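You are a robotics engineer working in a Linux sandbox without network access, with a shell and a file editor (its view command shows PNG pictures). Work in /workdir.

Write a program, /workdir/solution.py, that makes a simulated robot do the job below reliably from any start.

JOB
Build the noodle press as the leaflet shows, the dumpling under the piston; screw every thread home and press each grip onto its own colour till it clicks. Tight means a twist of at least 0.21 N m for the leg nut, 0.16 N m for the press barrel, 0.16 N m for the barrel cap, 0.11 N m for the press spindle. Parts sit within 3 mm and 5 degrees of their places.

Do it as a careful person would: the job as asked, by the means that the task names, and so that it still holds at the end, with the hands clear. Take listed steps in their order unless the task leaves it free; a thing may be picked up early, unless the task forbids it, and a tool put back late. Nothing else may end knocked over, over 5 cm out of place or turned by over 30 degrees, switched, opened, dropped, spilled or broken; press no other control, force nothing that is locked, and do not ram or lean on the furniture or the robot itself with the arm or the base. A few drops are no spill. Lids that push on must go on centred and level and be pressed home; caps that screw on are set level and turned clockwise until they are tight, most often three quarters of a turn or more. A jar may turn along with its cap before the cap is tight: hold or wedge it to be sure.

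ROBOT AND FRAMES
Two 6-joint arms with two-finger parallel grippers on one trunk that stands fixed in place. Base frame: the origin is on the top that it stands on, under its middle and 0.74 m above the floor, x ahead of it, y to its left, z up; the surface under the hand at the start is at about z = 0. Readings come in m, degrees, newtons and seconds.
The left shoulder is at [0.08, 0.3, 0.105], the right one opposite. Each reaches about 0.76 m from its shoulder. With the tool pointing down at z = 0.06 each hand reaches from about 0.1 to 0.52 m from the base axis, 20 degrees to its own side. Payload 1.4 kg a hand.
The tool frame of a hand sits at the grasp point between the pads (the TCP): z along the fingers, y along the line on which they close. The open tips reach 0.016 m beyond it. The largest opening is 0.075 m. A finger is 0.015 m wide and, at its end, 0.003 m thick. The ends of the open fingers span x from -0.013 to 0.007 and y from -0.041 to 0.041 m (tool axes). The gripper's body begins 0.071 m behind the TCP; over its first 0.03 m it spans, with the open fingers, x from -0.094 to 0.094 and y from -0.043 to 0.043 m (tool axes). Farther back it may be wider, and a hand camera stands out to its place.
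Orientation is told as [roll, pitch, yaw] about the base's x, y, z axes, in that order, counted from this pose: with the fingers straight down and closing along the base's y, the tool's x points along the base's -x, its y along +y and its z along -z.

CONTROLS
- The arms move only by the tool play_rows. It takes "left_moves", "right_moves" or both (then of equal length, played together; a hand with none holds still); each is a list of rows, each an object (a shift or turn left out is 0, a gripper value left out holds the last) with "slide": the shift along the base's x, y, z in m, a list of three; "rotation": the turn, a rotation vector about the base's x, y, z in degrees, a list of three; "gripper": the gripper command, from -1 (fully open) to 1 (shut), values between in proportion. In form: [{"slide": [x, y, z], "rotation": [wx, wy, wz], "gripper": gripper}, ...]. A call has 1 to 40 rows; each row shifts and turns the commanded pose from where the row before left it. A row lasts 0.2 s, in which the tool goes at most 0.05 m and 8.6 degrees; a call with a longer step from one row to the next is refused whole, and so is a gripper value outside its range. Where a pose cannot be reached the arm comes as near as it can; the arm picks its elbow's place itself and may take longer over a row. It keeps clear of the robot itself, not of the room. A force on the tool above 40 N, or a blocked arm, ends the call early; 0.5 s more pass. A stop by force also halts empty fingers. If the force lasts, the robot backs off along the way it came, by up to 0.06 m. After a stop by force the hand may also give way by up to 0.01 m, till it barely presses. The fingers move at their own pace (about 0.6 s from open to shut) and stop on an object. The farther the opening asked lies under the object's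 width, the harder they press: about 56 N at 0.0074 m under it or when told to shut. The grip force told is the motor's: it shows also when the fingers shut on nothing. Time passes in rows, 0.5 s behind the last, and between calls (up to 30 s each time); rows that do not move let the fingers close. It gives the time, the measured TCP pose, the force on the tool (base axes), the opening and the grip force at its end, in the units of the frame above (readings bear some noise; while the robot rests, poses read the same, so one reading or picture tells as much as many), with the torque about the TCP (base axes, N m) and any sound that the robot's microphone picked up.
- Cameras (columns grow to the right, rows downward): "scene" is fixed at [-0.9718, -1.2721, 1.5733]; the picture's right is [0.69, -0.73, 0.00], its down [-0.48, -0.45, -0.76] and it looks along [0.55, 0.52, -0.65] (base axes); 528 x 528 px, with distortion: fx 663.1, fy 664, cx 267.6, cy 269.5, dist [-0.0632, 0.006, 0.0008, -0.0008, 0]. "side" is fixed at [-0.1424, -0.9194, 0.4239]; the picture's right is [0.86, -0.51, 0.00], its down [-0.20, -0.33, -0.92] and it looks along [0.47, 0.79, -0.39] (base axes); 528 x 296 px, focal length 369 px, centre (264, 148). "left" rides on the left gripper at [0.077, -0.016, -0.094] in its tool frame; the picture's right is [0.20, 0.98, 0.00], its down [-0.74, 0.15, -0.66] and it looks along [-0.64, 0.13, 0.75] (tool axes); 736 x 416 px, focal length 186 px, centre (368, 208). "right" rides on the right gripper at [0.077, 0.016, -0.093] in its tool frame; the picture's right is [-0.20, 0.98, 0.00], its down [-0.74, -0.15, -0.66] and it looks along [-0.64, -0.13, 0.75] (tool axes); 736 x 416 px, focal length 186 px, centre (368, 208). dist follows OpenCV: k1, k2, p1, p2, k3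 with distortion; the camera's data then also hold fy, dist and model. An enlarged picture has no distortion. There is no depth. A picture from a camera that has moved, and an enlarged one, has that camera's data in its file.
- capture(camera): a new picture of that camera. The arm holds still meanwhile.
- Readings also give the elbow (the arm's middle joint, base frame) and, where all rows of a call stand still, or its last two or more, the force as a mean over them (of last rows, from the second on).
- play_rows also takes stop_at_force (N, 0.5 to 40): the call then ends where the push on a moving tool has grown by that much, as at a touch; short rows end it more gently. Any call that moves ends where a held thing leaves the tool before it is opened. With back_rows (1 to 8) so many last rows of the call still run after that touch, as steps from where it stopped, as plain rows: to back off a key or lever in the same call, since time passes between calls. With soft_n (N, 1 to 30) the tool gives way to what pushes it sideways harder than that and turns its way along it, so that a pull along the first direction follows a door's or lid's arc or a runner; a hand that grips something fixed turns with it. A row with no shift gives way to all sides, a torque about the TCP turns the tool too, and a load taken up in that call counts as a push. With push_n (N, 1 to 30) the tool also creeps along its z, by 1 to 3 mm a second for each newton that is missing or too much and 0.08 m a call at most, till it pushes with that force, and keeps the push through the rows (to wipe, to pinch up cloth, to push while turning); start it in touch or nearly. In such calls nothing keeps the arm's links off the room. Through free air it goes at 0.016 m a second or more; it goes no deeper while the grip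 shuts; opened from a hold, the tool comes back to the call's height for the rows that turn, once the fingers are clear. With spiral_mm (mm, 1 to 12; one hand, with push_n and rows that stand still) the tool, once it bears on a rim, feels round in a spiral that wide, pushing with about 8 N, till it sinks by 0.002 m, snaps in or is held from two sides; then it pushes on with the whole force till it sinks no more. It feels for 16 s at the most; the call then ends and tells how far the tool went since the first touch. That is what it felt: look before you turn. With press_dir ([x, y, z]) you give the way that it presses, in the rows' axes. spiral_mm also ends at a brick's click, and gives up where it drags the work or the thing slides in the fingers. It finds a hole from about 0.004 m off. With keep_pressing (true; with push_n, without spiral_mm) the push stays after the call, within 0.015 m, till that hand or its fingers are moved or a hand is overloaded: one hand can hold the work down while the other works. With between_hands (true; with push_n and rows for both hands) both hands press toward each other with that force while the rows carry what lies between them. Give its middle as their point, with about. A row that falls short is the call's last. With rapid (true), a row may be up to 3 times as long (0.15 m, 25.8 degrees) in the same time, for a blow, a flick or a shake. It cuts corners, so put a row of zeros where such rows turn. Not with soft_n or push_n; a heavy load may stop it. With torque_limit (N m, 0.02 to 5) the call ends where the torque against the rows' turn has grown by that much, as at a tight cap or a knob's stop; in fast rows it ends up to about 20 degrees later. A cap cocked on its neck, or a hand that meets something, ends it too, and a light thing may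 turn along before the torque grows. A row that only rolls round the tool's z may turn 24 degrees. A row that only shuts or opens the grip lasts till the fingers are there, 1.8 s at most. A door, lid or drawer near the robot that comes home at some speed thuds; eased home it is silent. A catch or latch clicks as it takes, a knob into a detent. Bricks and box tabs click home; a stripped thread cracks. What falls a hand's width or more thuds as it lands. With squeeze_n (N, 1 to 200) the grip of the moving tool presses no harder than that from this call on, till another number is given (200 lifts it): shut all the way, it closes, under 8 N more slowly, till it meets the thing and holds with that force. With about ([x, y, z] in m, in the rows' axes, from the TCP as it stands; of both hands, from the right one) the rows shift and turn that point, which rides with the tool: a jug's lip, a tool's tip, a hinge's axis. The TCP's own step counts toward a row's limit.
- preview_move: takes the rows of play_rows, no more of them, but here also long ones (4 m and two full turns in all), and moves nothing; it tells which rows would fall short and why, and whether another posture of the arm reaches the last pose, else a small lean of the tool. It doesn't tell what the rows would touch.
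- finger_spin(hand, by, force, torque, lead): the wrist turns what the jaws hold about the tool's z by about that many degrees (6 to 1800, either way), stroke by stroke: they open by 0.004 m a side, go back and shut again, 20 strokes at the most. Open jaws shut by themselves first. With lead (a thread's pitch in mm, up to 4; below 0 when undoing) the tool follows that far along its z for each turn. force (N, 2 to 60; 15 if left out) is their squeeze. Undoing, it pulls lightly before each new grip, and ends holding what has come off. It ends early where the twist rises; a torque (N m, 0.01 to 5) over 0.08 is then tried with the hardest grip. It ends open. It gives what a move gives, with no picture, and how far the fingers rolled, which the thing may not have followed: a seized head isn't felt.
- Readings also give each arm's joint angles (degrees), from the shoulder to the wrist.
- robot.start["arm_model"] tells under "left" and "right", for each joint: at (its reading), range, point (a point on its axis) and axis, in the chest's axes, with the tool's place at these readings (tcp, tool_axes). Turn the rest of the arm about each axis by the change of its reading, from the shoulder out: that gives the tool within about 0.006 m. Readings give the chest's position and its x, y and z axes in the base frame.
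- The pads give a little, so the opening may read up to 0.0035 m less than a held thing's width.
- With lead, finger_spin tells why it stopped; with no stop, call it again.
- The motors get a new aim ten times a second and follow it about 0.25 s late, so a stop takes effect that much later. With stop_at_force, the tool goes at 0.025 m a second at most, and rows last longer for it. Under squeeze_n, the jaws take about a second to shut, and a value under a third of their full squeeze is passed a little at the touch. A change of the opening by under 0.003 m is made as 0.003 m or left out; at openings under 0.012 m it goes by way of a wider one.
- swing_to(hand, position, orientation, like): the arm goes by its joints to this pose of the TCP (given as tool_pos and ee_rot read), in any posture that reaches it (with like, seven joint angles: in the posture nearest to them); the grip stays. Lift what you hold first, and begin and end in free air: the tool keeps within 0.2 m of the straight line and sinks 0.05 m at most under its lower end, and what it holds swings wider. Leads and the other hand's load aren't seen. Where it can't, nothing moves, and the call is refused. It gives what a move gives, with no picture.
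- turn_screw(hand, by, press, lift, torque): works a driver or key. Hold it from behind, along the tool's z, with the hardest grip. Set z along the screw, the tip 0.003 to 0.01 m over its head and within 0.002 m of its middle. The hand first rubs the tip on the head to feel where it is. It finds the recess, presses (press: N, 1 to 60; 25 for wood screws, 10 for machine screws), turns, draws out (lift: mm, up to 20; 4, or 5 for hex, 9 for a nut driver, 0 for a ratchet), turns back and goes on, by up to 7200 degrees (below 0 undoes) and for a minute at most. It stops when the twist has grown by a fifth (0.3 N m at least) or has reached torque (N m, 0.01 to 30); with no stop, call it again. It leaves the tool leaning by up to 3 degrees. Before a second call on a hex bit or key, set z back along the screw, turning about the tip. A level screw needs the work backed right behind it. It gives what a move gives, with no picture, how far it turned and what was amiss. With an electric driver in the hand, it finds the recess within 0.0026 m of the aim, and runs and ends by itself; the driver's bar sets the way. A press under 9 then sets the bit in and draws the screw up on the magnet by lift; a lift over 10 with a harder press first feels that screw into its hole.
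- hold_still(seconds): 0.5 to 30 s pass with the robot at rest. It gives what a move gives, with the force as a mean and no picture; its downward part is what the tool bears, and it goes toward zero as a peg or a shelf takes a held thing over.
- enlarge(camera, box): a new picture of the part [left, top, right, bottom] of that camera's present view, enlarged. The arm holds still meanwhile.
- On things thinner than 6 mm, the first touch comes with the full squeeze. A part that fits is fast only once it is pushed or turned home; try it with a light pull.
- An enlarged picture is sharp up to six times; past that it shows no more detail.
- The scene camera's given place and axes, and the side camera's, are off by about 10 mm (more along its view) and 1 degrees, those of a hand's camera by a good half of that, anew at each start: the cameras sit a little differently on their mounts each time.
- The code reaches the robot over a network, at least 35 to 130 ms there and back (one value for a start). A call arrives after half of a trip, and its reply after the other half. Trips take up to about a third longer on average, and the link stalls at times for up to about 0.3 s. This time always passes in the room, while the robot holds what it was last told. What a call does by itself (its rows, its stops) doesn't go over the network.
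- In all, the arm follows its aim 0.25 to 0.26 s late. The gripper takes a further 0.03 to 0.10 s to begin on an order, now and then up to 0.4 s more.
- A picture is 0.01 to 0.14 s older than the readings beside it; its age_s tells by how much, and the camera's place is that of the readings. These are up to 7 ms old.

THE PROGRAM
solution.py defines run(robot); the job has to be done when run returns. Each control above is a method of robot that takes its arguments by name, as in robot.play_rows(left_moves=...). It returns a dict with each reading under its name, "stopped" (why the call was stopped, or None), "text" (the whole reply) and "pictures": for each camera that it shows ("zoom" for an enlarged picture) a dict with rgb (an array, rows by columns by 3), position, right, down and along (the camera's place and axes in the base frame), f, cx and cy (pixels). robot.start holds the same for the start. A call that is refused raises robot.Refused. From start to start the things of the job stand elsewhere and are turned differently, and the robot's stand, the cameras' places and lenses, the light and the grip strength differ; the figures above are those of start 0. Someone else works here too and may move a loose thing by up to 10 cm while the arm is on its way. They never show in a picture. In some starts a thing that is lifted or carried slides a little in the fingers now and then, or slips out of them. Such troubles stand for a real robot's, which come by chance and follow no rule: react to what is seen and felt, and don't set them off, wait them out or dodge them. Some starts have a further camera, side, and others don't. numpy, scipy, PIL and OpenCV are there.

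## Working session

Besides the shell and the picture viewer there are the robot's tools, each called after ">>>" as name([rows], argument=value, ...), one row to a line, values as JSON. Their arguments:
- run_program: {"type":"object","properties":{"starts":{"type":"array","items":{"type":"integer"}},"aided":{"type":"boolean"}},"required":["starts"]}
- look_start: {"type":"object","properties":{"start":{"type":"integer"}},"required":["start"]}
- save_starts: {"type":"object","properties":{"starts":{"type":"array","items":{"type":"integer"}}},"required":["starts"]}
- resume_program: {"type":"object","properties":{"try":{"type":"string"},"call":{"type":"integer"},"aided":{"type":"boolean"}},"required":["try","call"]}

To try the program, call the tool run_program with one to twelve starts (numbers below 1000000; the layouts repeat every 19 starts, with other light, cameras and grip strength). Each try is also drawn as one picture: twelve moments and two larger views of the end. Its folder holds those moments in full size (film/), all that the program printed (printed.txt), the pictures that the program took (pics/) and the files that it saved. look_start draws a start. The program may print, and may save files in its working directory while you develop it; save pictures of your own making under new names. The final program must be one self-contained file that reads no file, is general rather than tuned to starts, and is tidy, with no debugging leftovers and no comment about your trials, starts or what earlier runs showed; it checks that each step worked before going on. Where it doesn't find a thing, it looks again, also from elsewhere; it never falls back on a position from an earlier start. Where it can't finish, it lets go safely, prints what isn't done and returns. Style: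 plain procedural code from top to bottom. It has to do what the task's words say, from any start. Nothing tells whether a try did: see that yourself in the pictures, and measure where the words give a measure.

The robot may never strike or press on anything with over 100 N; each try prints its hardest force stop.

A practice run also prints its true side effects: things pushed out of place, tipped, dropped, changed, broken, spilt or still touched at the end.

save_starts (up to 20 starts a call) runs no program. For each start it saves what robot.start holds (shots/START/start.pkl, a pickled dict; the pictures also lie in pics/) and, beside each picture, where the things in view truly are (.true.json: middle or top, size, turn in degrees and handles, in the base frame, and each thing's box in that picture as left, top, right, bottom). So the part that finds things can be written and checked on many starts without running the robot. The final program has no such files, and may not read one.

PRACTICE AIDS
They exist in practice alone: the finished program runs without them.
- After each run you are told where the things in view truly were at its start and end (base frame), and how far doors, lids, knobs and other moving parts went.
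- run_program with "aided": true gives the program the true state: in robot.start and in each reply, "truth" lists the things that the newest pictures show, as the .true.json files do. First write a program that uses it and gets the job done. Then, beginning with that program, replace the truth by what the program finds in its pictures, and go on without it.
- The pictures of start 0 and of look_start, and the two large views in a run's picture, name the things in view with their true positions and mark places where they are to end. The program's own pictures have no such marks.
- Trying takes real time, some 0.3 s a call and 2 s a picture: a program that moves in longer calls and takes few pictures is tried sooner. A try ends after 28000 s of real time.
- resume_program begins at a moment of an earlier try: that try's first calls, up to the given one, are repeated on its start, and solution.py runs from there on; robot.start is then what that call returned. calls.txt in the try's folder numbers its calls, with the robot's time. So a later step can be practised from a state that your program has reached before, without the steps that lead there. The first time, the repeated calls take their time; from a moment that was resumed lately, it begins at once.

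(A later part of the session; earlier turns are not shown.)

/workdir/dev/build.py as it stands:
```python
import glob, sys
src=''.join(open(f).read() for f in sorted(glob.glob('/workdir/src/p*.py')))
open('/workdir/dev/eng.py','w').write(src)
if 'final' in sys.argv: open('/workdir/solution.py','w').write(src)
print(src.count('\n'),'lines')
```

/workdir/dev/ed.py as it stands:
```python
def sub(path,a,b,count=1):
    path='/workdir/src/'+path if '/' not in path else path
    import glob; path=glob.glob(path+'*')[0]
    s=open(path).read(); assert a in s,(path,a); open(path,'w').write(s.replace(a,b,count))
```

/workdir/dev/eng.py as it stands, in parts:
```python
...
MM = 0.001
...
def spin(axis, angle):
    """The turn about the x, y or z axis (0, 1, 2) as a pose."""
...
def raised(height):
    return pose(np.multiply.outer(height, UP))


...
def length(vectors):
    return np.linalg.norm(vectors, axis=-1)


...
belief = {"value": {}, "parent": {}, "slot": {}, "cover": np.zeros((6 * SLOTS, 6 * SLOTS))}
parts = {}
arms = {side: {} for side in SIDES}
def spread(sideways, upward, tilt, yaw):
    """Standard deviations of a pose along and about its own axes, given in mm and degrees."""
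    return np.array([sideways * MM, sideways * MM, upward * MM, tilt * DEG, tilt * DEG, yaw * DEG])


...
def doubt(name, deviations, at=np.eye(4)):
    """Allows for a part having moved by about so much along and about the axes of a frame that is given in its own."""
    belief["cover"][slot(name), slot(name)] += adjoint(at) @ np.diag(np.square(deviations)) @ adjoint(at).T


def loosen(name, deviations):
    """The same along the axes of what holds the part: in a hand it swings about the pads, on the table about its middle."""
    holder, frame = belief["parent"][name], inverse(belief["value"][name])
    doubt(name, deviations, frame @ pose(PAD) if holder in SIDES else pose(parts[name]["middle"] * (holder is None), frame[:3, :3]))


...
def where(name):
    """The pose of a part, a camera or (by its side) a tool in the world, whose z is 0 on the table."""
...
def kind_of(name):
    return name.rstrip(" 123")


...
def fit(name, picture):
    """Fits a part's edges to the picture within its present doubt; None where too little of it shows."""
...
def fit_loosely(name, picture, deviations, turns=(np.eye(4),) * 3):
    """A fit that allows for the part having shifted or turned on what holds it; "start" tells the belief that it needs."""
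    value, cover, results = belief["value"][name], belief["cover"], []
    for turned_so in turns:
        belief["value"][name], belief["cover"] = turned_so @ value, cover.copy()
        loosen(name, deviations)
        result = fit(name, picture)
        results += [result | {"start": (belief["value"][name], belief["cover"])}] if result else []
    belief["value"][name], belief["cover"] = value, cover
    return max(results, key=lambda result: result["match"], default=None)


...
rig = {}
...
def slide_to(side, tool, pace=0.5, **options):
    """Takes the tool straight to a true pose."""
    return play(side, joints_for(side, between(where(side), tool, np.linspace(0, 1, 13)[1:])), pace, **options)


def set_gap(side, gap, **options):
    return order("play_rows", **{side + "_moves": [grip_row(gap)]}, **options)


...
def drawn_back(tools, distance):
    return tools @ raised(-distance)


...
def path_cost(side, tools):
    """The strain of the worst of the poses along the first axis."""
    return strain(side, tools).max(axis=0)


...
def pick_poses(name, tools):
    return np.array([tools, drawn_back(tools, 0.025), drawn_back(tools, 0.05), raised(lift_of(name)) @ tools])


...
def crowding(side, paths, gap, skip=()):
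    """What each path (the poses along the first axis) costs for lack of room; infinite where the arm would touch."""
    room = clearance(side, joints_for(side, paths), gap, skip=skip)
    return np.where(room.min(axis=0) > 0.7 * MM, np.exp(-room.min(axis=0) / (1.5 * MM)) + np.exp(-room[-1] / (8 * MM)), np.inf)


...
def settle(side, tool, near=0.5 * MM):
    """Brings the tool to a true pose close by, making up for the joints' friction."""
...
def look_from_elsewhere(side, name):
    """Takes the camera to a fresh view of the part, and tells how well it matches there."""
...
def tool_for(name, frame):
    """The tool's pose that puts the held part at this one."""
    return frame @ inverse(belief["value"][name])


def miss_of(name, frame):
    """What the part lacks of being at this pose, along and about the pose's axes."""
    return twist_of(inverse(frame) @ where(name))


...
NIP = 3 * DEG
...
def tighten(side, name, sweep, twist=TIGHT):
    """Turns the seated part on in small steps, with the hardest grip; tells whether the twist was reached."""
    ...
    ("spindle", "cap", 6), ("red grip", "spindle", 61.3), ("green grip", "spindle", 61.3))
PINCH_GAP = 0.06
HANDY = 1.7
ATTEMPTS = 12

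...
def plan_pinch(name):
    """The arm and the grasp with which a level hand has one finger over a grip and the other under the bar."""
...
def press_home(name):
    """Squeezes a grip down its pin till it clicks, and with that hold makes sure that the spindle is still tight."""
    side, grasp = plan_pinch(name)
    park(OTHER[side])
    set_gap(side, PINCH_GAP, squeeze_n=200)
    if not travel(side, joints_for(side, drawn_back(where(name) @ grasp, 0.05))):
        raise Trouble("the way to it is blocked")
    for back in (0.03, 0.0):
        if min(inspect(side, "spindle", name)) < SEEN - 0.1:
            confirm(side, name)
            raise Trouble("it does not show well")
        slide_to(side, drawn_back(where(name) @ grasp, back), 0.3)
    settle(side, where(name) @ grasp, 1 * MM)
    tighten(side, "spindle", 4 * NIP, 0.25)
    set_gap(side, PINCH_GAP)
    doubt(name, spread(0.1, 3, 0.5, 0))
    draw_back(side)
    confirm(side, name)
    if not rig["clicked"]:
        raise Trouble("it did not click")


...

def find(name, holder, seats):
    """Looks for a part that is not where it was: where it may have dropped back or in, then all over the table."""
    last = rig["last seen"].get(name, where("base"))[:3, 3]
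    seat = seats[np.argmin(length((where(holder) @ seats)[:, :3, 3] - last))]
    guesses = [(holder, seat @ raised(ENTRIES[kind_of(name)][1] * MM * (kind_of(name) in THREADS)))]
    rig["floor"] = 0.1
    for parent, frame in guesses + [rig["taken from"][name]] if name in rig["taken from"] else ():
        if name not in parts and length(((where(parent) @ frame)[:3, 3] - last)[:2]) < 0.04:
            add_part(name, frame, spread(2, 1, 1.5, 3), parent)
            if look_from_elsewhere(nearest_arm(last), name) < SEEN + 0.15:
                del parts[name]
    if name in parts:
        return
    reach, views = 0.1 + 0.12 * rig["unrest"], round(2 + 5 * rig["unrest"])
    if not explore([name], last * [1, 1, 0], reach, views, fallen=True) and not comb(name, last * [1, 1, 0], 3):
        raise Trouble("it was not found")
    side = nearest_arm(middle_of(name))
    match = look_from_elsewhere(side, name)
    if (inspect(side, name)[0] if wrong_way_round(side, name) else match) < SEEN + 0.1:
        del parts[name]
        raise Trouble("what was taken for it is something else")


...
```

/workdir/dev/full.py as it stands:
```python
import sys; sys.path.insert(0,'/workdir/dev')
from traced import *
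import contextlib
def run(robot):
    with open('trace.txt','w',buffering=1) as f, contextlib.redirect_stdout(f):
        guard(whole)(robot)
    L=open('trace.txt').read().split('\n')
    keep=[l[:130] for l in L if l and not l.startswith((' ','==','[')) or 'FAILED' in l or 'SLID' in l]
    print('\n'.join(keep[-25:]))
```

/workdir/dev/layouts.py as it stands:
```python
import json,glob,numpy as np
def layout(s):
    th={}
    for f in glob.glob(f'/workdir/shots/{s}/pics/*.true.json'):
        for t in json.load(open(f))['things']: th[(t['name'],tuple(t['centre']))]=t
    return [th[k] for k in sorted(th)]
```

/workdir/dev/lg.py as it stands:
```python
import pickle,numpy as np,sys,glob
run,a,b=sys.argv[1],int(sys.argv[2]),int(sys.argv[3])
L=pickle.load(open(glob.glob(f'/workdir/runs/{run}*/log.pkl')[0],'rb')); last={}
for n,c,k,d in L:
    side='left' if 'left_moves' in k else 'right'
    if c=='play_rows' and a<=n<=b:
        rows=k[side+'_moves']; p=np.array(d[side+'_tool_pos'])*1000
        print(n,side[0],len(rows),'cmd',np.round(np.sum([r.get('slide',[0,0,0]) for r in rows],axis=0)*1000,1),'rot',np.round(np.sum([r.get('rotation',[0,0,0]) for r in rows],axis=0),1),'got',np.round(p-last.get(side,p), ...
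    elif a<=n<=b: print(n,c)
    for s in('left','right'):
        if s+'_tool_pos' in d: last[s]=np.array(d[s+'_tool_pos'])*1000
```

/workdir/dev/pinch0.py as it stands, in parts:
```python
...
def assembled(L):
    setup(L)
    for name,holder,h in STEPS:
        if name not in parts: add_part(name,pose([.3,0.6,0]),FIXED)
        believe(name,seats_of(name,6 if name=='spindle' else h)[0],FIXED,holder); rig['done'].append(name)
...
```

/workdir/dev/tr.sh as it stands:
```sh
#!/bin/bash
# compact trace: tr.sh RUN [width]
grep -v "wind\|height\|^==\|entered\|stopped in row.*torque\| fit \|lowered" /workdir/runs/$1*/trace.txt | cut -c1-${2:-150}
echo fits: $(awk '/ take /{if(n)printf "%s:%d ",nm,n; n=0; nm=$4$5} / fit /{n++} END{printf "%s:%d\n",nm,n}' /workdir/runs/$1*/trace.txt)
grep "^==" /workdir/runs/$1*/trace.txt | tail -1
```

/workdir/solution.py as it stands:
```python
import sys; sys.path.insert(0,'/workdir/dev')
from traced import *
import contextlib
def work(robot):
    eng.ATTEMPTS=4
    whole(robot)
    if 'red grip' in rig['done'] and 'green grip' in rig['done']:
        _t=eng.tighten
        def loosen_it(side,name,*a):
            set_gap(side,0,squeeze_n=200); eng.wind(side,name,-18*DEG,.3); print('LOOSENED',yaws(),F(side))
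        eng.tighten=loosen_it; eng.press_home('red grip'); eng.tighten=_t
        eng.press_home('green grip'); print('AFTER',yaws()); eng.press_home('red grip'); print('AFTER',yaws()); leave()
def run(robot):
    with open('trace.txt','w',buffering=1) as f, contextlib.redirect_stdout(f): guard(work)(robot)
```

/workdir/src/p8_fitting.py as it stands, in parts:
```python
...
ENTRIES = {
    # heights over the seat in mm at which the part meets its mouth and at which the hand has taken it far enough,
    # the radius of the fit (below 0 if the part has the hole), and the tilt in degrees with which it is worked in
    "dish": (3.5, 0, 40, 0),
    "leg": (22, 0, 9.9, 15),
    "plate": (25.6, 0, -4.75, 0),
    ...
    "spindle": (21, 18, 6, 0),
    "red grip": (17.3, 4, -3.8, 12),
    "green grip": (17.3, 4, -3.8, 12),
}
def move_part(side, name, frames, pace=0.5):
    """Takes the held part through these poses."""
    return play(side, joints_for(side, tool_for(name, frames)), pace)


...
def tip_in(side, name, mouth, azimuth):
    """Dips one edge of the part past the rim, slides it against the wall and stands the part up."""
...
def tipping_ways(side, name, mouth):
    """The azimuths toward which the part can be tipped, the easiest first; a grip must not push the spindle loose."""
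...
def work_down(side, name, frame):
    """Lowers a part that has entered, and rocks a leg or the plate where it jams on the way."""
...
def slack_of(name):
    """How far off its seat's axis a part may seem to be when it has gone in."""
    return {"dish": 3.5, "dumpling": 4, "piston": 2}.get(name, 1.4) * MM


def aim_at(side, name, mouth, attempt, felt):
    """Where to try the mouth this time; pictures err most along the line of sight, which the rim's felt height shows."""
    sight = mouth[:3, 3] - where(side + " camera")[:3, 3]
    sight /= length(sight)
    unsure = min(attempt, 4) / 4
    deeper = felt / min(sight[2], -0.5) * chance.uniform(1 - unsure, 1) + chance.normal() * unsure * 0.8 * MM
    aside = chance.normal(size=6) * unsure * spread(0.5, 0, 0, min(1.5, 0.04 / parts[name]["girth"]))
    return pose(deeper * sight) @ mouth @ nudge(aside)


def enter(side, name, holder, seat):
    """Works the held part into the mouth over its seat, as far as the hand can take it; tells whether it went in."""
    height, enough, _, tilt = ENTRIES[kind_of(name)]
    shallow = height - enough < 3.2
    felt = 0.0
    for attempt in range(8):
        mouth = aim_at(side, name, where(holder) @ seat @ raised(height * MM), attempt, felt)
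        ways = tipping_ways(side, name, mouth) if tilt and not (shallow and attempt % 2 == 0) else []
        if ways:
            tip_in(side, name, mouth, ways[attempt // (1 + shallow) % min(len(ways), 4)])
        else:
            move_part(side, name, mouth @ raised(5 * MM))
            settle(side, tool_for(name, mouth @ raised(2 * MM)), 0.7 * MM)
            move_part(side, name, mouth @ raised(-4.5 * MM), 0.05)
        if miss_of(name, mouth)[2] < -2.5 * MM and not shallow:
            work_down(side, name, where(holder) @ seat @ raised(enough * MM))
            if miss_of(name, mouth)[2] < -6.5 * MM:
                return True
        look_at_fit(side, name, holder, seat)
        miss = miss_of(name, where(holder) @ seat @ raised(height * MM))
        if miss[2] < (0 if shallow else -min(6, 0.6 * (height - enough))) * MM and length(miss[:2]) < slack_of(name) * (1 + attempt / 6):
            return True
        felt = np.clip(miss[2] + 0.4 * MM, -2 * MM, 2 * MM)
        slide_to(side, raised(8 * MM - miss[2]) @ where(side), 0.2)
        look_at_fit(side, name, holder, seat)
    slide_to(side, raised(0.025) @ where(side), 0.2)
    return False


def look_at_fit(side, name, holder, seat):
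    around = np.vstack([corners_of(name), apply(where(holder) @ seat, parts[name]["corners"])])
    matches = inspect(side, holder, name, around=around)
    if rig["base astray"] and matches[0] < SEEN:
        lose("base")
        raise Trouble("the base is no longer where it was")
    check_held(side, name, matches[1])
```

```bash
cd /workdir && PYTHONPATH=dev python - <<'E'
from ed import sub
sub('p8','''    "red grip": (17.3, 4, -3.8, 12),
    "green grip": (17.3, 4, -3.8, 12),''','''    "red grip": (17.7, 4, -3.8, 12),
    "green grip": (17.7, 4, -3.8, 12),''')
sub('p8','''    deeper = felt / min(sight[2], -0.5) * chance''','''    deeper = felt * sight[2] / max(sight[2] ** 2, 0.25) * chance''')
old=open('src/p8_fitting.py').read()
a=old.index('def enter('); b=old.index('def look_at_fit')
new='''def push_in(side, name, mouth):
    """Centres the part over the mouth and lowers it straight; a level hand, as on a grip, gives way the most."""
    move_part(side, name, mouth @ raised(5 * MM))
    settle(side, tool_for(name, mouth @ raised(2 * MM)), 0.7 * MM)
    move_part(side, name, mouth @ raised((-8 if "grip" in name else -4.5) * MM), 0.05)


def enter(side, name, holder, seat):
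    """Works the held part into the mouth over its seat, as far as the hand can take it; tells whether it went in."""
    height, enough, _, tilt = ENTRIES[kind_of(name)]
    shallow = height - enough < 3.2
    by_turns = shallow or "grip" in name
    felt = 0.0
    for attempt in range(8):
        mouth = aim_at(side, name, where(holder) @ seat @ raised(height * MM), attempt, felt)
        ways = tipping_ways(side, name, mouth) if tilt and not (by_turns and attempt % 2 == 0) else []
        if ways:
            tip_in(side, name, mouth, ways[attempt // (1 + by_turns) % min(len(ways), 4)])
        else:
            push_in(side, name, mouth)
        doubt("base", spread(0.4, 0, 0, 0.2))
        for needed in (2.5 * MM, 0.8 * MM):
            if miss_of(name, mouth)[2] < -needed and not shallow:
                work_down(side, name, where(holder) @ seat @ raised(enough * MM))
                if miss_of(name, mouth)[2] < -6.5 * MM and length(miss_of(name, mouth)[:2]) < 5 * MM:
                    return True
            look_at_fit(side, name, holder, seat)
            mouth = where(holder) @ seat @ raised(height * MM)
            miss = miss_of(name, mouth)
            centred = length(miss[:2]) < slack_of(name) * (1 + attempt / 6)
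            if centred and miss[2] < (0 if shallow else -min(6, 0.6 * (height - enough))) * MM:
                return True
            if not centred or miss[2] > -0.8 * MM:
                break
        felt = np.clip(miss[2] + 0.4 * MM, -2 * MM, 2 * MM)
        slide_to(side, raised(8 * MM - miss[2]) @ where(side), 0.2)
        look_at_fit(side, name, holder, seat)
    slide_to(side, raised(0.025) @ where(side), 0.2)
    return False


'''
open('src/p8_fitting.py','w').write(old[:a]+new+old[b:])
sub('p4','''        loosen(name, deviations)
        result = fit(name, picture)''','''        loosen(name, deviations)
        if name in rig["done"] and parts[name]["radius"] > 0.03:
            loosen("base", spread(2.5, 0, 0, 1))
        result = fit(name, picture)''')
sub('p4','''"""A fit that allows for the part having shifted or turned on what holds it; "start" tells the belief that it needs."""''',
 '''"""A fit that allows for the part, or the whole press, having shifted; "start" tells the belief that it needs."""''')
sub('pa','''        slide_to(side, drawn_back(where(name) @ grasp, back), 0.3)
    settle(side, where(name) @ grasp, 1 * MM)
    tighten(side, "spindle", 4 * NIP, 0.25)
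''','''        slide_to(side, drawn_back(where(name) @ grasp, back), 0.3)
        settle(side, drawn_back(where(name) @ grasp, back), 1 * MM + back / 30)
    set_gap(side, 0)
    if abs(arms[side]["gap"] - PINCHED) < 3 * MM:
        tighten(side, "spindle", 4 * NIP, 0.25)
''')
sub('pa','''PINCH_GAP = 0.06
''','''PINCH_GAP = 0.06
PINCHED = 0.0364
''')
sub('pa','''                find(name, holder, seats)
            rig["floor"] = 0.0
''','''                find(name, holder, seats)
            elif attempt and belief["parent"][name] == holder:
                doubt("base", spread(1.5, 0, 0, 0.7))
                doubt(name, spread(1, 1, 1, 2))
                look_from_elsewhere(side, name)
            rig["floor"] = 0.0
''')
E
python dev/build.py && sed -n 1,60p dev/plantest.py && cat dev/pinch0.py
```

```text
2504 lines
import sys; sys.path.insert(0,'/workdir/dev')
from harness import *
from layouts import layout
import copy
rng=np.random.default_rng(int(os.environ.get('SEED',0)))
def setup(L):
    belief.update({"value": {}, "parent": {}, "slot": {}, "cover": np.zeros((6 * SLOTS, 6 * SLOTS))}); parts.clear()
    rig.update({"floor": 0.0, "unrest": 0.0, "done": [], "mat": np.zeros((0, 3)), "misses": {}, "last seen": {}, "taken from": {}})
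    for side in SIDES:
        doubt_arm(side); arms[side].update(gap=.03,slack=np.zeros(6),joints=np.zeros(6)); note_joints(side,posture(side,-60,.22,.24,22,0))
    add_part("pole", pose(-ROOT["left"]), FIXED, "left root")
    for number, side in enumerate(SIDES, 1): add_part(f"mount {number}", raised(-ROOT[side][2]), FIXED, side + " root")
    for n,T in truth_poses(layout(L)).items(): add_part(n,T,FIXED)
    add_part('leaflet',pose([.56,where('base')[1,3],0]),FIXED)
    sp=where('spindle')[:3,3]; far=max((where('leg %d'%k)[:3,3] for k in (1,2,3)),key=lambda p:length(p-sp)); u=(far-sp)*[1,1,0]/length((far-sp)[:2])
    add_part('rack',pose((sp+u*.081)*[1,1,0])@spin(2,np.arctan2(u[1],u[0])-np.pi/2),FIXED)
    for n in ('spindle','leg 1','leg 2','leg 3'): attach(n,'rack')
def body_room(side,tools,gap):
    fr=true_chain(side,joints_for(side,tools)); hb=moved_balls(fr[:,6],hand_balls(gap)); r=9
    for link,balls in((0,ARM_BALLS[0]),(1,ARM_BALLS[1][:3])):
        b=moved_balls(fr[:,link],balls); r=min(r,(length(hb[:,:,None,:3]-b[:,None,:,:3])-hb[:,:,None,3]-b[:,None,:,3]).min())
    return r
eng.permitted=lambda side,tools,gap: body_room(side,tools,gap)>.005
LOG=[]
def take(name,plan):
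    LOG.append('%s c%.1f/%.1f t%.0f'%(plan['side'][0],plan['cost'],plan['placing'],lean(where(name)@plan['grasp']@DOWNWARD)/DEG))
    s=plan['side']; arms[s]['joints']=joints_for(s,where(name)@plan['grasp']); arms[s]['gap']=plan['width']; attach(name,s)
def hover(side,name,goals,rise,sweep=0.):
    w=reachable_goals(side,name,goals,rise,sweep)
    if not len(w): raise Trouble('hover')
    arms[side]['joints']=posture(side,-60,.22,.24,22,0); return w[0]
def set_down(side,name,frames):
    f=frames[hover(side,name,frames,.02)]; believe(name,come_to_rest(name,f),FIXED); LOG.append('down %.0f'%(lean(f)/DEG))
eng.take,eng.hover,eng.set_down=take,hover,set_down
def drop(name,tip,a,b):
    for _ in range(200):
        p=(a+(b-a)*rng.uniform(0,1.1)+rng.normal(size=3)*.04)*[1,1,0]
        f=pose(p)@spin(2,rng.uniform(0,7))@on_table(name,spin(0,tip*DEG))
        pts=apply(f,np.vstack([parts[name]['corners'],np.vstack(parts[name]['edges'])[:,:3]]))
        if all(distance_to(m,apply(inverse(where(o)),pts)).min()>.001 for o,m in parts.items() if o!=name) and length(p[:2]-where('base')[:2,3])>.1: return f
def build(L,falls):
    setup(L); res=[]
    for name,holder,h in STEPS:
        if name not in parts: print('missing',name); add_part(name,pose([.3,0.6,0]),FIXED)
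        seats=seats_of(name,h); home=where(name); seat=seats[0]
        for tip in ([None] if not falls else [t for t in TIPS[kind_of(name)] if not(t==180 and name in('dish','plate'))]):
            f=home if tip is None else drop(name,tip,home[:3,3],where('base')[:3,3])
            if f is None: continue
            believe(name,f,FIXED) if tip is not None or belief['parent'][name]!='rack' else 0; LOG.clear(); t=time.time()
            for s in SIDES: arms[s]['joints']=posture(s,-60,.22,.24,22,0)
            try: side,seat=bring(name,holder,seats); ok=True
            except Trouble as e: ok=False; LOG.append(str(e))
            gap=min(distance_to(m,apply(inverse(where(o))@f,parts[name]['corners'])).min() for o,m in parts.items() if o!=name)
            if not ok or len(LOG)>1 or 'v' in sys.argv: print(L,name,tip,'OK' if ok else 'FAIL',f[:2,3].round(2),'gap %.0f'%(gap/MM),'%.0fs'%(time.time()-t),LOG,flush=True)
        believe(name,seat,FIXED,holder); rig['done'].append(name)
if __name__=='__main__':
    for L in sys.argv[2].split(','): build(int(L),sys.argv[1]=='falls')
from plantest import *
def assembled(L):
    setup(L)
    for name,holder,h in STEPS:
        if name not in parts: add_part(name,pose([.3,0.6,0]),FIXED)
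        believe(name,seats_of(name,6 if name=='spindle' else h)[0],FIXED,holder); rig['done'].append(name)
if __name__=='__main__':
  for L in range(19):
    assembled(L); out=[]
    for yaw in range(0,360,30):
        belief['value']['spindle']=raised(.006)@spin(2,yaw*DEG); name='green grip'
        row=[]
        for leans in ((0,),(0,-8,8)):
            tips=np.array([s*90+l for s in(1,-1) for l in leans])
            ways=spin(2,np.arange(0,360,7.5)*DEG)[:,None]@spin(0,tips*DEG)
            grasps=(raised(.011)@ways@pose(-PAD/2)).reshape(-1,4,4)
            paths=np.array([drawn_back(where(name)@grasps,d) for d in(0,.02,.04)])
            best=np.inf
            for side in SIDES:
                c=path_cost(side,paths)+crowding(side,paths,.055)
                for k in np.argsort(c):
                    if c[k]<best and body_room(side,paths[:,k],.055)>.02: best=c[k]
            row.append(best)
        out.append('%.1f/%.1f'%tuple(row))
    print(L,where('base')[:2,3].round(2),' '.join(out),flush=True)
```

```bash
cd /workdir/dev && (time python plantest.py plain 0,1,2,3,4,5,6,7,8,9 > /tmp/pt_a.txt 2>&1 &) ; time python plantest.py plain 10,11,12,13,14,15,16,17,18 > /tmp/pt_b.txt 2>&1; sleep 20; cat /tmp/pt_a.txt /tmp/pt_b.txt | cut -c1-170
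```

```text
Traceback (most recent call last):
  File "/workdir/dev/eng.py", line 869, in order
    reply = getattr(rig["robot"], control)(**arguments)
                    ~~~^^^^^^^^^
KeyError: 'robot'

During handling of the above exception, another exception occurred:

Traceback (most recent call last):
  File "/workdir/dev/plantest.py", line 57, in <module>
    for L in sys.argv[2].split(','): build(int(L),sys.argv[1]=='falls')
                                     ~~~~~^^^^^^^^^^^^^^^^^^^^^^^^^^^^^
  File "/workdir/dev/plantest.py", line 51, in build
    try: side,seat=bring(name,holder,seats); ok=True
                   ~~~~~^^^^^^^^^^^^^^^^^^^
  File "/workdir/dev/eng.py", line 2338, in bring
    look_at_fit(plan["side"], name, holder, seat)
    ~~~~~~~~~~~^^^^^^^^^^^^^^^^^^^^^^^^^^^^^^^^^^
  File "/workdir/dev/eng.py", line 2081, in look_at_fit
    matches = inspect(side, holder, name, around=around)
  File "/workdir/dev/eng.py", line 1726, in inspect
    picture = close_up(side, np.vstack([corners_of(name) for name in names]) if around is None else around, 1.5)
  File "/workdir/dev/eng.py", line 1135, in close_up
    return prepare(side, order("enlarge", camera=side, box=box)["pictures"]["zoom"])
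                         ~~~~~^^^^^^^^^^^^^^^^^^^^^^^^^^^^^^^^^
  File "/workdir/dev/harness.py", line 9, in order
    try: r=_order(control,**kw)
           ~~~~~~^^^^^^^^^^^^^^
  File "/workdir/dev/eng.py", line 870, in order
    except rig["robot"].Refused as refusal:
           ~~~^^^^^^^^^
KeyError: 'robot'
Traceback (most recent call last):
  File "/workdir/dev/eng.py", line 869, in order
    reply = getattr(rig["robot"], control)(**arguments)
                    ~~~^^^^^^^^^
KeyError: 'robot'

During handling of the above exception, another exception occurred:

Traceback (most recent call last):
  File "/workdir/dev/plantest.py", line 57, in <module>
    for L in sys.argv[2].split(','): build(int(L),sys.argv[1]=='falls')
                                     ~~~~~^^^^^^^^^^^^^^^^^^^^^^^^^^^^^
  File "/workdir/dev/plantest.py", line 51, in build
    try: side,seat=bring(name,holder,seats); ok=True
                   ~~~~~^^^^^^^^^^^^^^^^^^^
  File "/workdir/dev/eng.py", line 2338, in bring
    look_at_fit(plan["side"], name, holder, seat)
    ~~~~~~~~~~~^^^^^^^^^^^^^^^^^^^^^^^^^^^^^^^^^^
  File "/workdir/dev/eng.py", line 2081, in look_at_fit
    matches = inspect(side, holder, name, around=around)
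  File "/workdir/dev/eng.py", line 1726, in inspect
    picture = close_up(side, np.vstack([corners_of(name) for name in names]) if around is None else around, 1.5)
  File "/workdir/dev/eng.py", line 1135, in close_up
    return prepare(side, order("enlarge", camera=side, box=box)["pictures"]["zoom"])
                         ~~~~~^^^^^^^^^^^^^^^^^^^^^^^^^^^^^^^^^
  File "/workdir/dev/harness.py", line 9, in order
    try: r=_order(control,**kw)
           ~~~~~~^^^^^^^^^^^^^^
  File "/workdir/dev/eng.py", line 870, in order
    except rig["robot"].Refused as refusal:
           ~~~^^^^^^^^^
KeyError: 'robot'
real	0m1.078s
user	0m0.753s
sys	0m0.112s

real	0m1.225s
user	0m0.858s
sys	0m0.113s
```

```bash
cd /workdir/dev && cat > pinch1.py <<'E'
from pinch0 import *
for L in range(19):
    assembled(L); out=[]
    for yaw in range(0,360,20):
        belief['value']['spindle']=raised(.006)@spin(2,yaw*DEG); name='green grip'
        try:
            side,g=plan_pinch(name); paths=pick_poses(name,where(name)@g)[:3]
            out.append('%s%.1f'%(side[0],(path_cost(side,paths[:,None])+crowding(side,paths[:,None],PINCH_GAP))[0]))
        except Trouble: out.append('----')
    print(L,where('base')[:2,3].round(2),' '.join(out),flush=True)
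E
time python pinch1.py
```

```text
0 [ 0.27 -0.11] r1.9 r1.6 r1.2 r1.0 r1.1 r1.5 l1.5 l1.3 l1.1 l1.0 l1.0 l1.0 l1.0 l1.2 l1.3 l1.5 l1.8 l2.1
1 [0.33 0.23] l1.1 l1.1 l1.4 l2.0 l2.9 l1.7 l1.2 l1.0 l1.2 l1.6 l1.9 l2.4 r4.7 r4.2 r3.8 l2.4 l1.8 l1.4
2 [ 0.19 -0.05] l1.0 l1.0 l0.9 l0.9 l0.9 l0.9 l0.9 l1.1 l1.6 l2.4 l1.6 l1.1 l0.9 l0.8 l0.9 l0.9 l0.9 l0.9
3 [ 0.34 -0.24] r1.2 r1.0 r1.0 r1.2 r1.7 r3.0 r1.8 r1.3 r1.0 r1.0 r1.2 r1.5 r1.8 r2.1 r2.3 r2.4 r2.0 r1.6
4 [ 0.34 -0.14] r1.0 r0.9 r0.9 r1.0 r1.2 r1.7 r2.2 r1.4 r1.1 r1.0 r1.0 r0.9 r1.0 r1.1 r1.3 r1.3 r1.2 r1.0
5 [ 0.32 -0.16] r1.5 r1.2 r0.9 r1.0 r1.2 r1.7 r2.8 r1.8 r1.3 r1.0 r1.0 r1.1 r1.5 r1.7 r2.0 r2.1 r2.0 r1.8
6 [0.29 0.06] l1.1 l0.9 l0.9 l0.9 l1.0 l1.0 l1.1 l1.2 r1.0 r0.9 r0.8 r0.8 r0.8 r0.8 r0.9 r0.9 r1.0 r1.2
7 [0.32 0.27] l1.6 l1.3 l1.4 l2.0 l3.6 l2.1 l1.4 l1.3 l1.6 l2.1 r7.0 r6.4 r5.9 r5.3 r4.9 r4.5 r4.3 l2.0
8 [ 0.18 -0.01] r1.0 l0.9 l0.9 l1.0 l0.9 l1.0 l1.1 r1.0 r1.0 l0.9 l0.9 l0.9 l0.9 l1.0 l1.4 r1.3 r1.0 r0.9
9 [ 0.37 -0.25] r0.9 r1.0 r1.2 r1.4 r1.6 r1.6 r1.5 r1.2 r1.0 r0.9 r1.0 r1.1 r1.4 r1.9 r2.0 r1.4 r1.1 r1.0
10 [0.34 0.29] l1.4 l1.1 l1.1 l1.5 l2.2 l2.7 l1.7 l1.1 l1.1 l1.3 l1.7 l2.3 r7.3 r6.7 r6.1 r5.7 l2.3 l1.8
11 [ 0.36 -0.27] r1.8 r1.8 r1.6 r1.3 r1.0 r0.9 r1.0 r1.1 r1.5 r2.2 r1.9 r1.4 r1.1 r1.0 r0.9 r1.1 r1.4 r1.6
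12 [ 0.31 -0.14] r1.5 r1.1 r1.0 r1.0 r1.3 r1.7 l2.3 r1.7 r1.3 r1.0 r0.9 r1.1 r1.5 r1.8 l2.1 l2.4 r2.2 r1.8
13 [0.41 0.2 ] l1.5 l1.0 l0.9 l0.9 l0.9 l0.9 l0.9 l1.0 l1.0 l1.0 l1.0 l0.9 l0.9 l0.9 l0.9 l1.0 l1.3 l2.1
14 [0.33 0.24] l1.2 l1.1 l1.5 l2.3 l2.7 l1.7 l1.1 l1.2 l1.4 l1.8 l2.6 r5.5 r5.0 r4.5 r4.1 l2.4 l1.8 l1.5
15 [0.34 0.25] l1.2 l1.0 l1.3 l1.9 l3.2 l1.9 l1.3 l1.0 l1.2 l1.5 l2.0 l2.6 r5.5 r5.0 r4.6 l2.5 l1.9 l1.5
16 [ 0.34 -0.25] r1.3 r1.1 r1.0 r1.4 r1.9 r3.0 r1.8 r1.2 r1.0 r1.2 r1.5 r1.8 r2.3 r2.6 l5.1 r2.5 r2.1 r1.7
17 [ 0.35 -0.23] r1.1 r0.9 r1.0 r1.2 r1.7 r2.8 r1.8 r1.3 r1.0 r1.0 r1.1 r1.3 r1.6 r1.9 r1.9 r1.9 r1.7 r1.4
18 [ 0.21 -0.1 ] l0.8 l0.8 l0.8 l0.8 l0.9 l1.0 l1.1 l1.3 l1.5 l1.8 l2.9 l2.4 l1.9 l1.5 l1.3 l1.1 l1.0 l0.9
real	0m26.669s
user	0m26.412s
sys	0m0.776s
```

```bash
cd /workdir/dev && sed -i 's/^eng.take,eng.hover,eng.set_down=take,hover,set_down/eng.take,eng.hover,eng.set_down=take,hover,set_down; eng.look_at_fit=lambda *a:None/' plantest.py && (python plantest.py plain 0,1,2,3,4,5,6,7,8,9 > /tmp/pt_a.txt 2>&1 &) ; time python plantest.py plain 10,11,12,13,14,15,16,17,18 > /tmp/pt_b.txt 2>&1; while pgrep -f plantest.py >/dev/null; do sleep 2; done; cat /tmp/pt_a.txt /tmp/pt_b.txt | cut -c1-170
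```

```text
0 dumpling None OK [0.48 0.15] gap 51 1s ['l c0.7/0.3 t15', 'down 0', 'r c1.1/1.1 t23']
missing green grip
missing green grip
missing green grip
3 red grip None OK [ 0.63 -0.5 ] gap 46 22s ['r c3.9/1.3 t45', 'down 81', 'r c0.6/0.3 t15']
missing green grip
3 green grip None OK [0.3 0.6] gap 193 3s ['l c0.3/0.2 t45', 'down 0', 'r c0.3/0.2 t45']
4 barrel None OK [0.56 0.19] gap 42 1s ['l c1.6/0.4 t23', 'down 0', 'r c0.9/0.5 t15']
4 dumpling None OK [0.55 0.29] gap 189 1s ['l c1.0/0.3 t15', 'down 0', 'r c1.1/1.0 t23']
4 piston None OK [ 0.17 -0.34] gap 44 1s ['r c0.3/0.1 t0', 'down 0', 'r c0.8/0.7 t30']
missing green grip
5 dish None OK [0.41 0.27] gap 33 0s ['l c0.5/0.3 t33', 'down 0', 'r c0.8/0.5 t34']
5 barrel None OK [0.59 0.18] gap 90 1s ['l c2.0/0.4 t23', 'down 0', 'r c0.8/0.5 t15']
5 red grip None OK [ 0.14 -0.14] gap 32 5s ['r c1.5/1.0 t15', 'down 90', 'r c0.6/0.3 t15']
missing green grip
6 leg 3 None OK [ 0.48 -0.11] gap 0 0s ['r c1.1/0.3 t15', 'down 0', 'l c0.7/0.3 t8']
missing green grip
7 red grip None OK [ 0.18 -0.22] gap 56 4s ['r c1.3/0.9 t0', 'down 90', 'l c0.9/0.3 t15']
missing green grip
missing green grip
9 barrel None OK [0.41 0.26] gap 173 1s ['l c0.6/0.2 t8', 'down 0', 'r c0.9/0.5 t15']
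missing green grip
9 green grip None OK [0.3 0.6] gap 193 3s ['l c0.3/0.2 t45', 'down 0', 'r c0.3/0.2 t45']
missing nut 3
10 red grip None OK [ 0.56 -0.01] gap 66 13s ['r c2.9/1.1 t30', 'down 99', 'l c1.0/0.2 t23']
missing green grip
11 green grip None OK [0.3 0.6] gap 193 3s ['l c0.3/0.2 t45', 'down 0', 'r c0.3/0.2 t45']
12 barrel None OK [0.59 0.14] gap 40 1s ['l c2.1/0.5 t30', 'down 0', 'r c0.9/0.5 t15']
missing green grip
13 nut 3 None OK [ 0.46 -0.22] gap 60 0s ['r c0.6/0.3 t8', 'down 0', 'l c1.4/1.1 t23']
missing green grip
14 red grip None OK [ 0.26 -0.2 ] gap 131 5s ['r c1.1/0.9 t0', 'down 90', 'l c1.4/0.9 t8']
missing green grip
missing nut 3
15 red grip None OK [ 0.34 -0.19] gap 117 8s ['r c1.1/0.8 t0', 'down 90', 'l c0.8/0.3 t15']
16 barrel None OK [0.65 0.05] gap 51 4s ['l c3.7/0.8 t45', 'down 0', 'r c0.9/0.5 t15']
missing green grip
16 green grip None OK [0.3 0.6] gap 193 3s ['l c0.3/0.3 t45', 'down 0', 'r c0.3/0.2 t45']
17 red grip None OK [ 0.32 -0.71] gap 97 4s ['r c2.0/0.8 t15', 'down 90', 'r c0.6/0.2 t22']
missing green grip
17 green grip None OK [0.3 0.6] gap 193 3s ['l c0.3/0.2 t45', 'down 0', 'r c0.3/0.2 t45']
missing green grip
real	6m47.039s
user	5m44.339s
sys	0m22.533s
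```

```bash
cd /workdir && sed -i 's/^def run(robot):/def run(robot):\n    eng.ATTEMPTS=5/' dev/full.py && cat dev/full.py && cp dev/full.py solution.py
```

```text
import sys; sys.path.insert(0,'/workdir/dev')
from traced import *
import contextlib
def run(robot):
    eng.ATTEMPTS=5
    with open('trace.txt','w',buffering=1) as f, contextlib.redirect_stdout(f):
        guard(whole)(robot)
    L=open('trace.txt').read().split('\n')
    keep=[l[:130] for l in L if l and not l.startswith((' ','==','[')) or 'FAILED' in l or 'SLID' in l]
    print('\n'.join(keep[-25:]))
```

>>> run_program(starts=[4], aided=true)

```text
start 4: the program ran to its end; ended at 862 s after 575 calls; force stops 0; side effects: none; picture: runs/067_start4/film.png
truly, at the start (base frame, m): press base middle [0.341, -0.137, 0.018], turned -85.0 degrees; noodle dish middle [0.337, 0.381, 0.014], turned 35.0 degrees; press leg middle [0.43, -0.305, 0.054], turned -94.0 degrees; press leg middle [0.427, -0.355, 0.054], turned -94.0 degrees; press leg middle [0.424, -0.405, 0.054], turned -94.0 degrees; press top plate middle [0.286, 0.081, 0.009], turned 95.0 degrees; noodle die middle [0.176, -0.429, 0.008], turned -28.0 degrees; rice dumpling middle [0.55, 0.286, 0.018], turned -144.0 degrees; press piston middle [0.167, -0.337, 0.015], turned -21.0 degrees; leg nut middle [0.165, -0.158, 0.007], turned -106.0 degrees; leg nut middle [0.155, -0.544, 0.007], turned 112.0 degrees; leg nut middle [0.244, -0.34, 0.007], turned -13.0 degrees; press barrel middle [0.564, 0.189, 0.039], turned 46.0 degrees; barrel cap middle [0.311, -0.65, 0.014], turned -116.0 degrees; press spindle middle [0.42, -0.465, 0.046], turned -4.0 degrees; red spindle grip middle [0.526, -0.526, 0.011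], turned -40.0 degrees
truly, at the end (base frame, m): press base middle [0.341, -0.137, 0.018], turned -85.0 degrees; noodle dish middle [0.341, -0.138, 0.028], turned -25.0 degrees; press leg middle [0.295, -0.072, 0.062], turned -58.0 degrees; press leg middle [0.308, -0.209, 0.062], turned -116.0 degrees; press leg middle [0.421, -0.13, 0.062], turned -85.0 degrees; press top plate middle [0.329, -0.12, 0.093], turned 35.0 degrees; noodle die middle [0.176, -0.429, 0.008], turned -28.0 degrees; rice dumpling middle [0.55, 0.286, 0.018], turned -144.0 degrees; press piston middle [0.167, -0.337, 0.015], turned -21.0 degrees; leg nut middle [0.308, -0.209, 0.101], turned -113.0 degrees; leg nut middle [0.347, -0.47, 0.007], turned -79.0 degrees; leg nut middle [0.295, -0.072, 0.101], turned 56.0 degrees; press barrel middle [0.564, 0.189, 0.039], turned 46.0 degrees; barrel cap middle [0.311, -0.65, 0.014], turned -116.0 degrees; press spindle middle [0.42, -0.465, 0.046], turned -4.0 degrees; red spindle grip middle [0.526, -0.526, 0.011], turned -40.0 degrees
   [102 t135] SLID dish 0.81 [ 2.3  1.4  6.9 -7.2 -4.8  7.7]
plate: it slipped out of the hand
nut 3: it slipped out of the hand
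nut 3: what was taken for it is something else
nut 3: it is no longer where it was
nut 3: what was taken for it is something else
nut 3: it is no longer where it was
[574 t859] FAILED nut 3 []
Not done: nut 3, die, barrel, dumpling, piston, cap, spindle, red grip, green grip
```

```bash
cd /workdir && dev/tr.sh 067 170; sed -n '/DONE nut 2/,$p' runs/067*/trace.txt | cut -c1-190
```

```text
  gauge [-9.43  7.56 -0.28] median 1.5 missing: []
[87 t117] take dish left cost 1.58 placing 1.40 tilt 33 [0.33  0.386 0.   ]
   [102 t135] SLID dish 0.81 [ 2.3  1.4  6.9 -7.2 -4.8  7.7]
[117 t155] DONE dish [([0.34, -0.136], -25.0, 0, 0.014)]
[117 t155] take leg 1 right cost 0.71 placing 0.36 tilt 8 [ 0.416 -0.292  0.005]
[149 t202] DONE leg 1 [([0.295, -0.072], -55.0, 0, 0.014)]
[149 t202] take leg 2 right cost 0.73 placing 0.37 tilt 8 [ 0.416 -0.35   0.006]
[181 t246] DONE leg 2 [([0.308, -0.209], -115.0, 0, 0.014)]
[181 t246] take leg 3 right cost 0.73 placing 0.46 tilt 15 [ 0.412 -0.4    0.006]
[214 t289] DONE leg 3 [([0.421, -0.13], -85.0, 0, 0.014)]
[214 t289] take plate right cost 1.24 placing 0.66 tilt 15 [ 0.299  0.09  -0.   ]
   [229] TROUBLE in order
plate: it slipped out of the hand
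[231 t312] find plate
   [236 t318] looked from elsewhere plate 0.90 [([0.328, -0.018], 63.0, 21, -0.024)]
   [237 t318] way round plate 0.89
   [237 t318] way round plate 0.96
[237 t318] found plate [ 0.339 -0.02   0.013] lean 20 [([0.328, -0.018], 63.0, 21, -0.024)]
[237 t318] take plate right cost 1.75 placing 1.01 tilt 38 [ 0.339 -0.02   0.013]
   [242 t323] way round plate 0.88
   [242 t323] way round plate 0.83
[267 t358] DONE plate [([0.33, -0.12], 35.0, 0, 0.084)]
[269 t360] take nut 1 right cost 0.60 placing 0.39 tilt 8 [ 0.232 -0.336 -0.   ]
   [334 t501] tighten nut 1 [-4.0, -116.0, 46.0, -85.0]
   [338 t506] tightened True twist 0.56 F[1 0 0] T0.56 g26.6 [-4.0, -116.0, 46.0, -85.0]
[340 t509] DONE nut 1 [([0.295, -0.072], 56.0, 0, 0.094)]
[342 t510] take nut 2 right cost 0.56 placing 0.34 tilt 8 [ 0.154 -0.154  0.   ]
   [397 t637] tighten nut 2 [-4.0, -116.0, 46.0, -85.0]
   [404 t647] tightened True twist 0.56 F[-4 -4 -1] T0.56 g25.6 [-4.0, -116.0, 46.0, -85.0]
[406 t650] DONE nut 2 [([0.308, -0.209], -113.0, 0, 0.094)]
[406 t650] take nut 3 right cost 0.77 placing 0.55 tilt 15 [ 0.142 -0.541  0.   ]
   [421] TROUBLE in order
nut 3: it slipped out of the hand
[423 t673] find nut 3
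   [437 t687] combing; truth [([0.308, -0.209], 0, 0.094), ([0.347, -0.47], 0, 0.0), ([0.295, -0.072], 0, 0.094)]
   [444 t691] comb ['0.80', '0.78', '0.75', '0.74'] [ 0.399 -0.447  0.038]
   [446 t697] looked from elsewhere nut 3 0.52 []
   [447 t697] way round nut 3 0.47
   [447 t697] way round nut 3 0.54
nut 3: what was taken for it is something else
[447 t697] find nut 3
   [468 t719] combing; truth [([0.308, -0.209], 0, 0.094), ([0.347, -0.47], 0, 0.0), ([0.295, -0.072], 0, 0.094)]
   [476 t728] comb ['0.54', '0.50', '0.48', '0.42'] [ 0.349 -0.459  0.08 ]
   [477 t728] comb ['0.61', '0.58', '0.58', '0.57'] [ 0.394 -0.458  0.038]
   [478 t728] comb ['0.85', '0.76', '0.74', '0.74'] [ 0.396 -0.408  0.038]
   [480 t735] looked from elsewhere nut 3 0.58 []
   [481 t735] way round nut 3 0.73
   [481 t735] way round nut 3 0.55
[481 t735] found nut 3 [ 0.408 -0.41   0.036] lean 100 []
[485 t741] take nut 3 right cost 1.99 placing 0.96 tilt 113 [ 0.408 -0.41   0.036]
nut 3: it is no longer where it was
[491 t750] find nut 3
   [519 t783] combing; truth [([0.308, -0.209], 0, 0.094), ([0.347, -0.47], 0, 0.0), ([0.295, -0.072], 0, 0.094)]
   [524 t790] comb ['0.73', '0.72', '0.69', '0.68'] [ 0.412 -0.421  0.038]
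   [526 t794] looked from elsewhere nut 3 0.51 []
   [527 t794] way round nut 3 0.65
   [527 t794] way round nut 3 0.63
nut 3: what was taken for it is something else
[527 t794] find nut 3
   [557 t830] combing; truth [([0.308, -0.209], 0, 0.094), ([0.347, -0.47], 0, 0.0), ([0.295, -0.072], 0, 0.094)]
   [561 t836] comb ['0.68', '0.68', '0.63', '0.61'] [ 0.404 -0.393  0.038]
   [563 t840] looked from elsewhere nut 3 0.58 []
   [564 t840] way round nut 3 0.60
   [564 t840] way round nut 3 0.60
[564 t840] found nut 3 [ 0.409 -0.379  0.029] lean 74 []
[571 t853] take nut 3 right cost 2.48 placing 1.60 tilt 75 [ 0.409 -0.379  0.029]
nut 3: it is no longer where it was
[574 t859] FAILED nut 3 []
Not done: nut 3, die, barrel, dumpling, piston, cap, spindle, red grip, green grip
fits: dishleft:2 leg1:1 leg2:1 leg3:1 plateright:1 nut1:1 nut2:1 nut3:0
== [575] end  sim 862 real 907 (waiting 750)
[406 t650] DONE nut 2 [([0.308, -0.209], -113.0, 0, 0.094)]
== [406] nut 2  sim 650 real 700 (waiting 624)
[406 t650] take nut 3 right cost 0.77 placing 0.55 tilt 15 [ 0.142 -0.541  0.   ]
   [421] TROUBLE in order
nut 3: it slipped out of the hand
[423 t673] find nut 3
   [437 t687] combing; truth [([0.308, -0.209], 0, 0.094), ([0.347, -0.47], 0, 0.0), ([0.295, -0.072], 0, 0.094)]
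   [444 t691] comb ['0.80', '0.78', '0.75', '0.74'] [ 0.399 -0.447  0.038]
   [446 t697] looked from elsewhere nut 3 0.52 []
   [447 t697] way round nut 3 0.47
   [447 t697] way round nut 3 0.54
nut 3: what was taken for it is something else
[447 t697] find nut 3
   [468 t719] combing; truth [([0.308, -0.209], 0, 0.094), ([0.347, -0.47], 0, 0.0), ([0.295, -0.072], 0, 0.094)]
   [476 t728] comb ['0.54', '0.50', '0.48', '0.42'] [ 0.349 -0.459  0.08 ]
   [477 t728] comb ['0.61', '0.58', '0.58', '0.57'] [ 0.394 -0.458  0.038]
   [478 t728] comb ['0.85', '0.76', '0.74', '0.74'] [ 0.396 -0.408  0.038]
   [480 t735] looked from elsewhere nut 3 0.58 []
   [481 t735] way round nut 3 0.73
   [481 t735] way round nut 3 0.55
[481 t735] found nut 3 [ 0.408 -0.41   0.036] lean 100 []
[485 t741] take nut 3 right cost 1.99 placing 0.96 tilt 113 [ 0.408 -0.41   0.036]
nut 3: it is no longer where it was
[491 t750] find nut 3
   [519 t783] combing; truth [([0.308, -0.209], 0, 0.094), ([0.347, -0.47], 0, 0.0), ([0.295, -0.072], 0, 0.094)]
   [524 t790] comb ['0.73', '0.72', '0.69', '0.68'] [ 0.412 -0.421  0.038]
   [526 t794] looked from elsewhere nut 3 0.51 []
   [527 t794] way round nut 3 0.65
   [527 t794] way round nut 3 0.63
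nut 3: what was taken for it is something else
[527 t794] find nut 3
   [557 t830] combing; truth [([0.308, -0.209], 0, 0.094), ([0.347, -0.47], 0, 0.0), ([0.295, -0.072], 0, 0.094)]
   [561 t836] comb ['0.68', '0.68', '0.63', '0.61'] [ 0.404 -0.393  0.038]
   [563 t840] looked from elsewhere nut 3 0.58 []
   [564 t840] way round nut 3 0.60
   [564 t840] way round nut 3 0.60
[564 t840] found nut 3 [ 0.409 -0.379  0.029] lean 74 []
[571 t853] take nut 3 right cost 2.48 placing 1.60 tilt 75 [ 0.409 -0.379  0.029]
nut 3: it is no longer where it was
[574 t859] FAILED nut 3 []
== [574] nut 3  sim 859 real 906 (waiting 748)
Not done: nut 3, die, barrel, dumpling, piston, cap, spindle, red grip, green grip
== [575] end  sim 862 real 907 (waiting 750)
```

```bash
cd /workdir && cat dev/sh.py; grep -n "^\[4[12][0-9]\]\|^\[43" runs/067*/matches.txt | cut -c1-220; python dev/lg.py 067 416 440 | cut -c1-200; python dev/sh.py 067 3 423-437
```

```text
# usage: sh.py run cols [numbers or a-b ...]  -> pics/a.png overlays drawn from snapshots
from harness import *
import glob
run=sorted(glob.glob('/workdir/runs/%s*'%sys.argv[1]))[-1]; cols=int(sys.argv[2])
fs=sorted(glob.glob(run+'/s[0-9]*.pkl')); sel=[]
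for a in sys.argv[3:]:
    lo,hi=(map(int,a.split('-')) if '-' in a else (int(a),int(a)))
    sel+=[f for f in fs if lo<=int(f[-8:-4])<=hi]
ims=[]
for f in sel[:24]:
    i=np.ascontiguousarray(overlay(snapshot(f))[:,:,::-1]); size={1:(736,416),2:(736,416),3:(480,271)}.get(cols,(400,226))
    i=cv2.resize(i,size,interpolation=cv2.INTER_AREA)
    cv2.putText(i,f[-8:-4],(5,20),0,.6,(255,255,255),2); ims.append(i)
h,w=ims[0].shape[:2]; rows=-(-len(ims)//cols)
W=np.zeros((rows*h,cols*w,3),np.uint8)
for k,i in enumerate(ims): W[k//cols*h:k//cols*h+h,k%cols*w:k%cols*w+w]=i
cv2.imwrite('/workdir/pics/a.png',W); print(run,len(ims),'of',len(sel),W.shape)
76:[410] nut 3 0.69
77:[414] nut 3 0.68
78:[418] nut 3 0.81
79:[420] nut 3 0.83
80:[425] spindle 0.79 cap 0.84 green grip 0.31 red grip 0.94 leaflet 1.00 rack 0.88
81:[428] plate 0.72 base 0.76 spindle 0.87 leg 2 0.79 dish 0.64 leg 3 0.93 cap 0.97 barrel 0.90 green grip 0.21 nut 2 0.91 red grip 0.89 dumpling 0.82 leaflet 1.00 rack 0.88
82:[432] plate 0.74 base 0.75 spindle 0.86 leg 2 0.84 dish 0.79 leg 1 0.95 piston 1.00 die 0.74 cap 0.90 green grip 0.17 nut 2 0.83 nut 1 0.85 red grip 0.94 leaflet 1.00 rack 0.80
83:[436] base 0.76 spindle 0.83 barrel 0.93 piston 0.81 die 0.86 cap 0.91 nut 2 0.87 red grip 0.92 leaflet 1.00 rack 0.60
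84:[439] base 0.85 spindle 0.86 piston 0.84 die 0.88 red grip 0.90 leaflet 1.00 rack 0.86
416 r 2 cmd [-0.2  3.9  1.9] rot [ 0.9 -0.2  0.4] got [-0.8  0.6  1.5] F [0.7, 1.3, -1.4] gap 0.0416  {} 
417 r 1 cmd [0 0 0] rot [0 0 0] got [-0.5  0.5  0.1] F [1.1, -1.0, -0.6] gap 0.0268  {'squeeze_n': 200} 
418 enlarge
419 r 4 cmd [-0.6  0.3 26. ] rot [ 0.1  0.2 -0.9] got [ 0.8  0.9 25.5] F [0.3, 0.8, -2.0] gap 0.0268  {} 
420 enlarge
422 r 1 cmd [0 0 0] rot [0 0 0] got [187.5  81.4  60.8] F [0.1, 0.4, 0.2] gap 0.012  {'squeeze_n': 200} 
423 r 4 cmd [-12.9   4.3  39.4] rot [0.3 0.1 0.6] got [-11.8   3.7  37. ] F [0.3, -0.2, -2.1] gap 0.012  {} 
424 r 4 cmd [21.6 41.7 51.2] rot [-4.7  5.6 -7.7] got [21.9 43.  53. ] F [-1.7, 1.0, -1.2] gap 0.012  {} 
425 capture
426 enlarge
427 r 10 cmd [ -4.  -62.8  51.4] rot [-13.4   2.2  57.7] got [ -3.7 -63.8  50.8] F [2.3, -0.5, 0.8] gap 0.012  {} 
428 capture
429 enlarge
430 preview_move
431 r 7 cmd [-74.3  88.8 -26.9] rot [-22.4  10.8  28.1] got [-77.8  91.4 -29.1] F [1.0, -0.1, 1.0] gap 0.012  {} 
432 capture
433 enlarge
434 preview_move
435 r 11 cmd [147.6 137.4 -18.3] rot [-39.9  23.5  51.8] got [147.4 135.1 -17.2] F [-0.6, -1.2, -0.7] gap 0.012  {} 
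436 capture
437 enlarge
438 r 6 cmd [-47.6 -61.9 -38.8] rot [ 20.9  -2.2 -16.3] got [-45.5 -63.6 -36.2] F [2.1, 0.8, 0.2] gap 0.012  {} 
439 capture
440 enlarge
/workdir/runs/067_start4 4 of 4 (542, 1440, 3)
```

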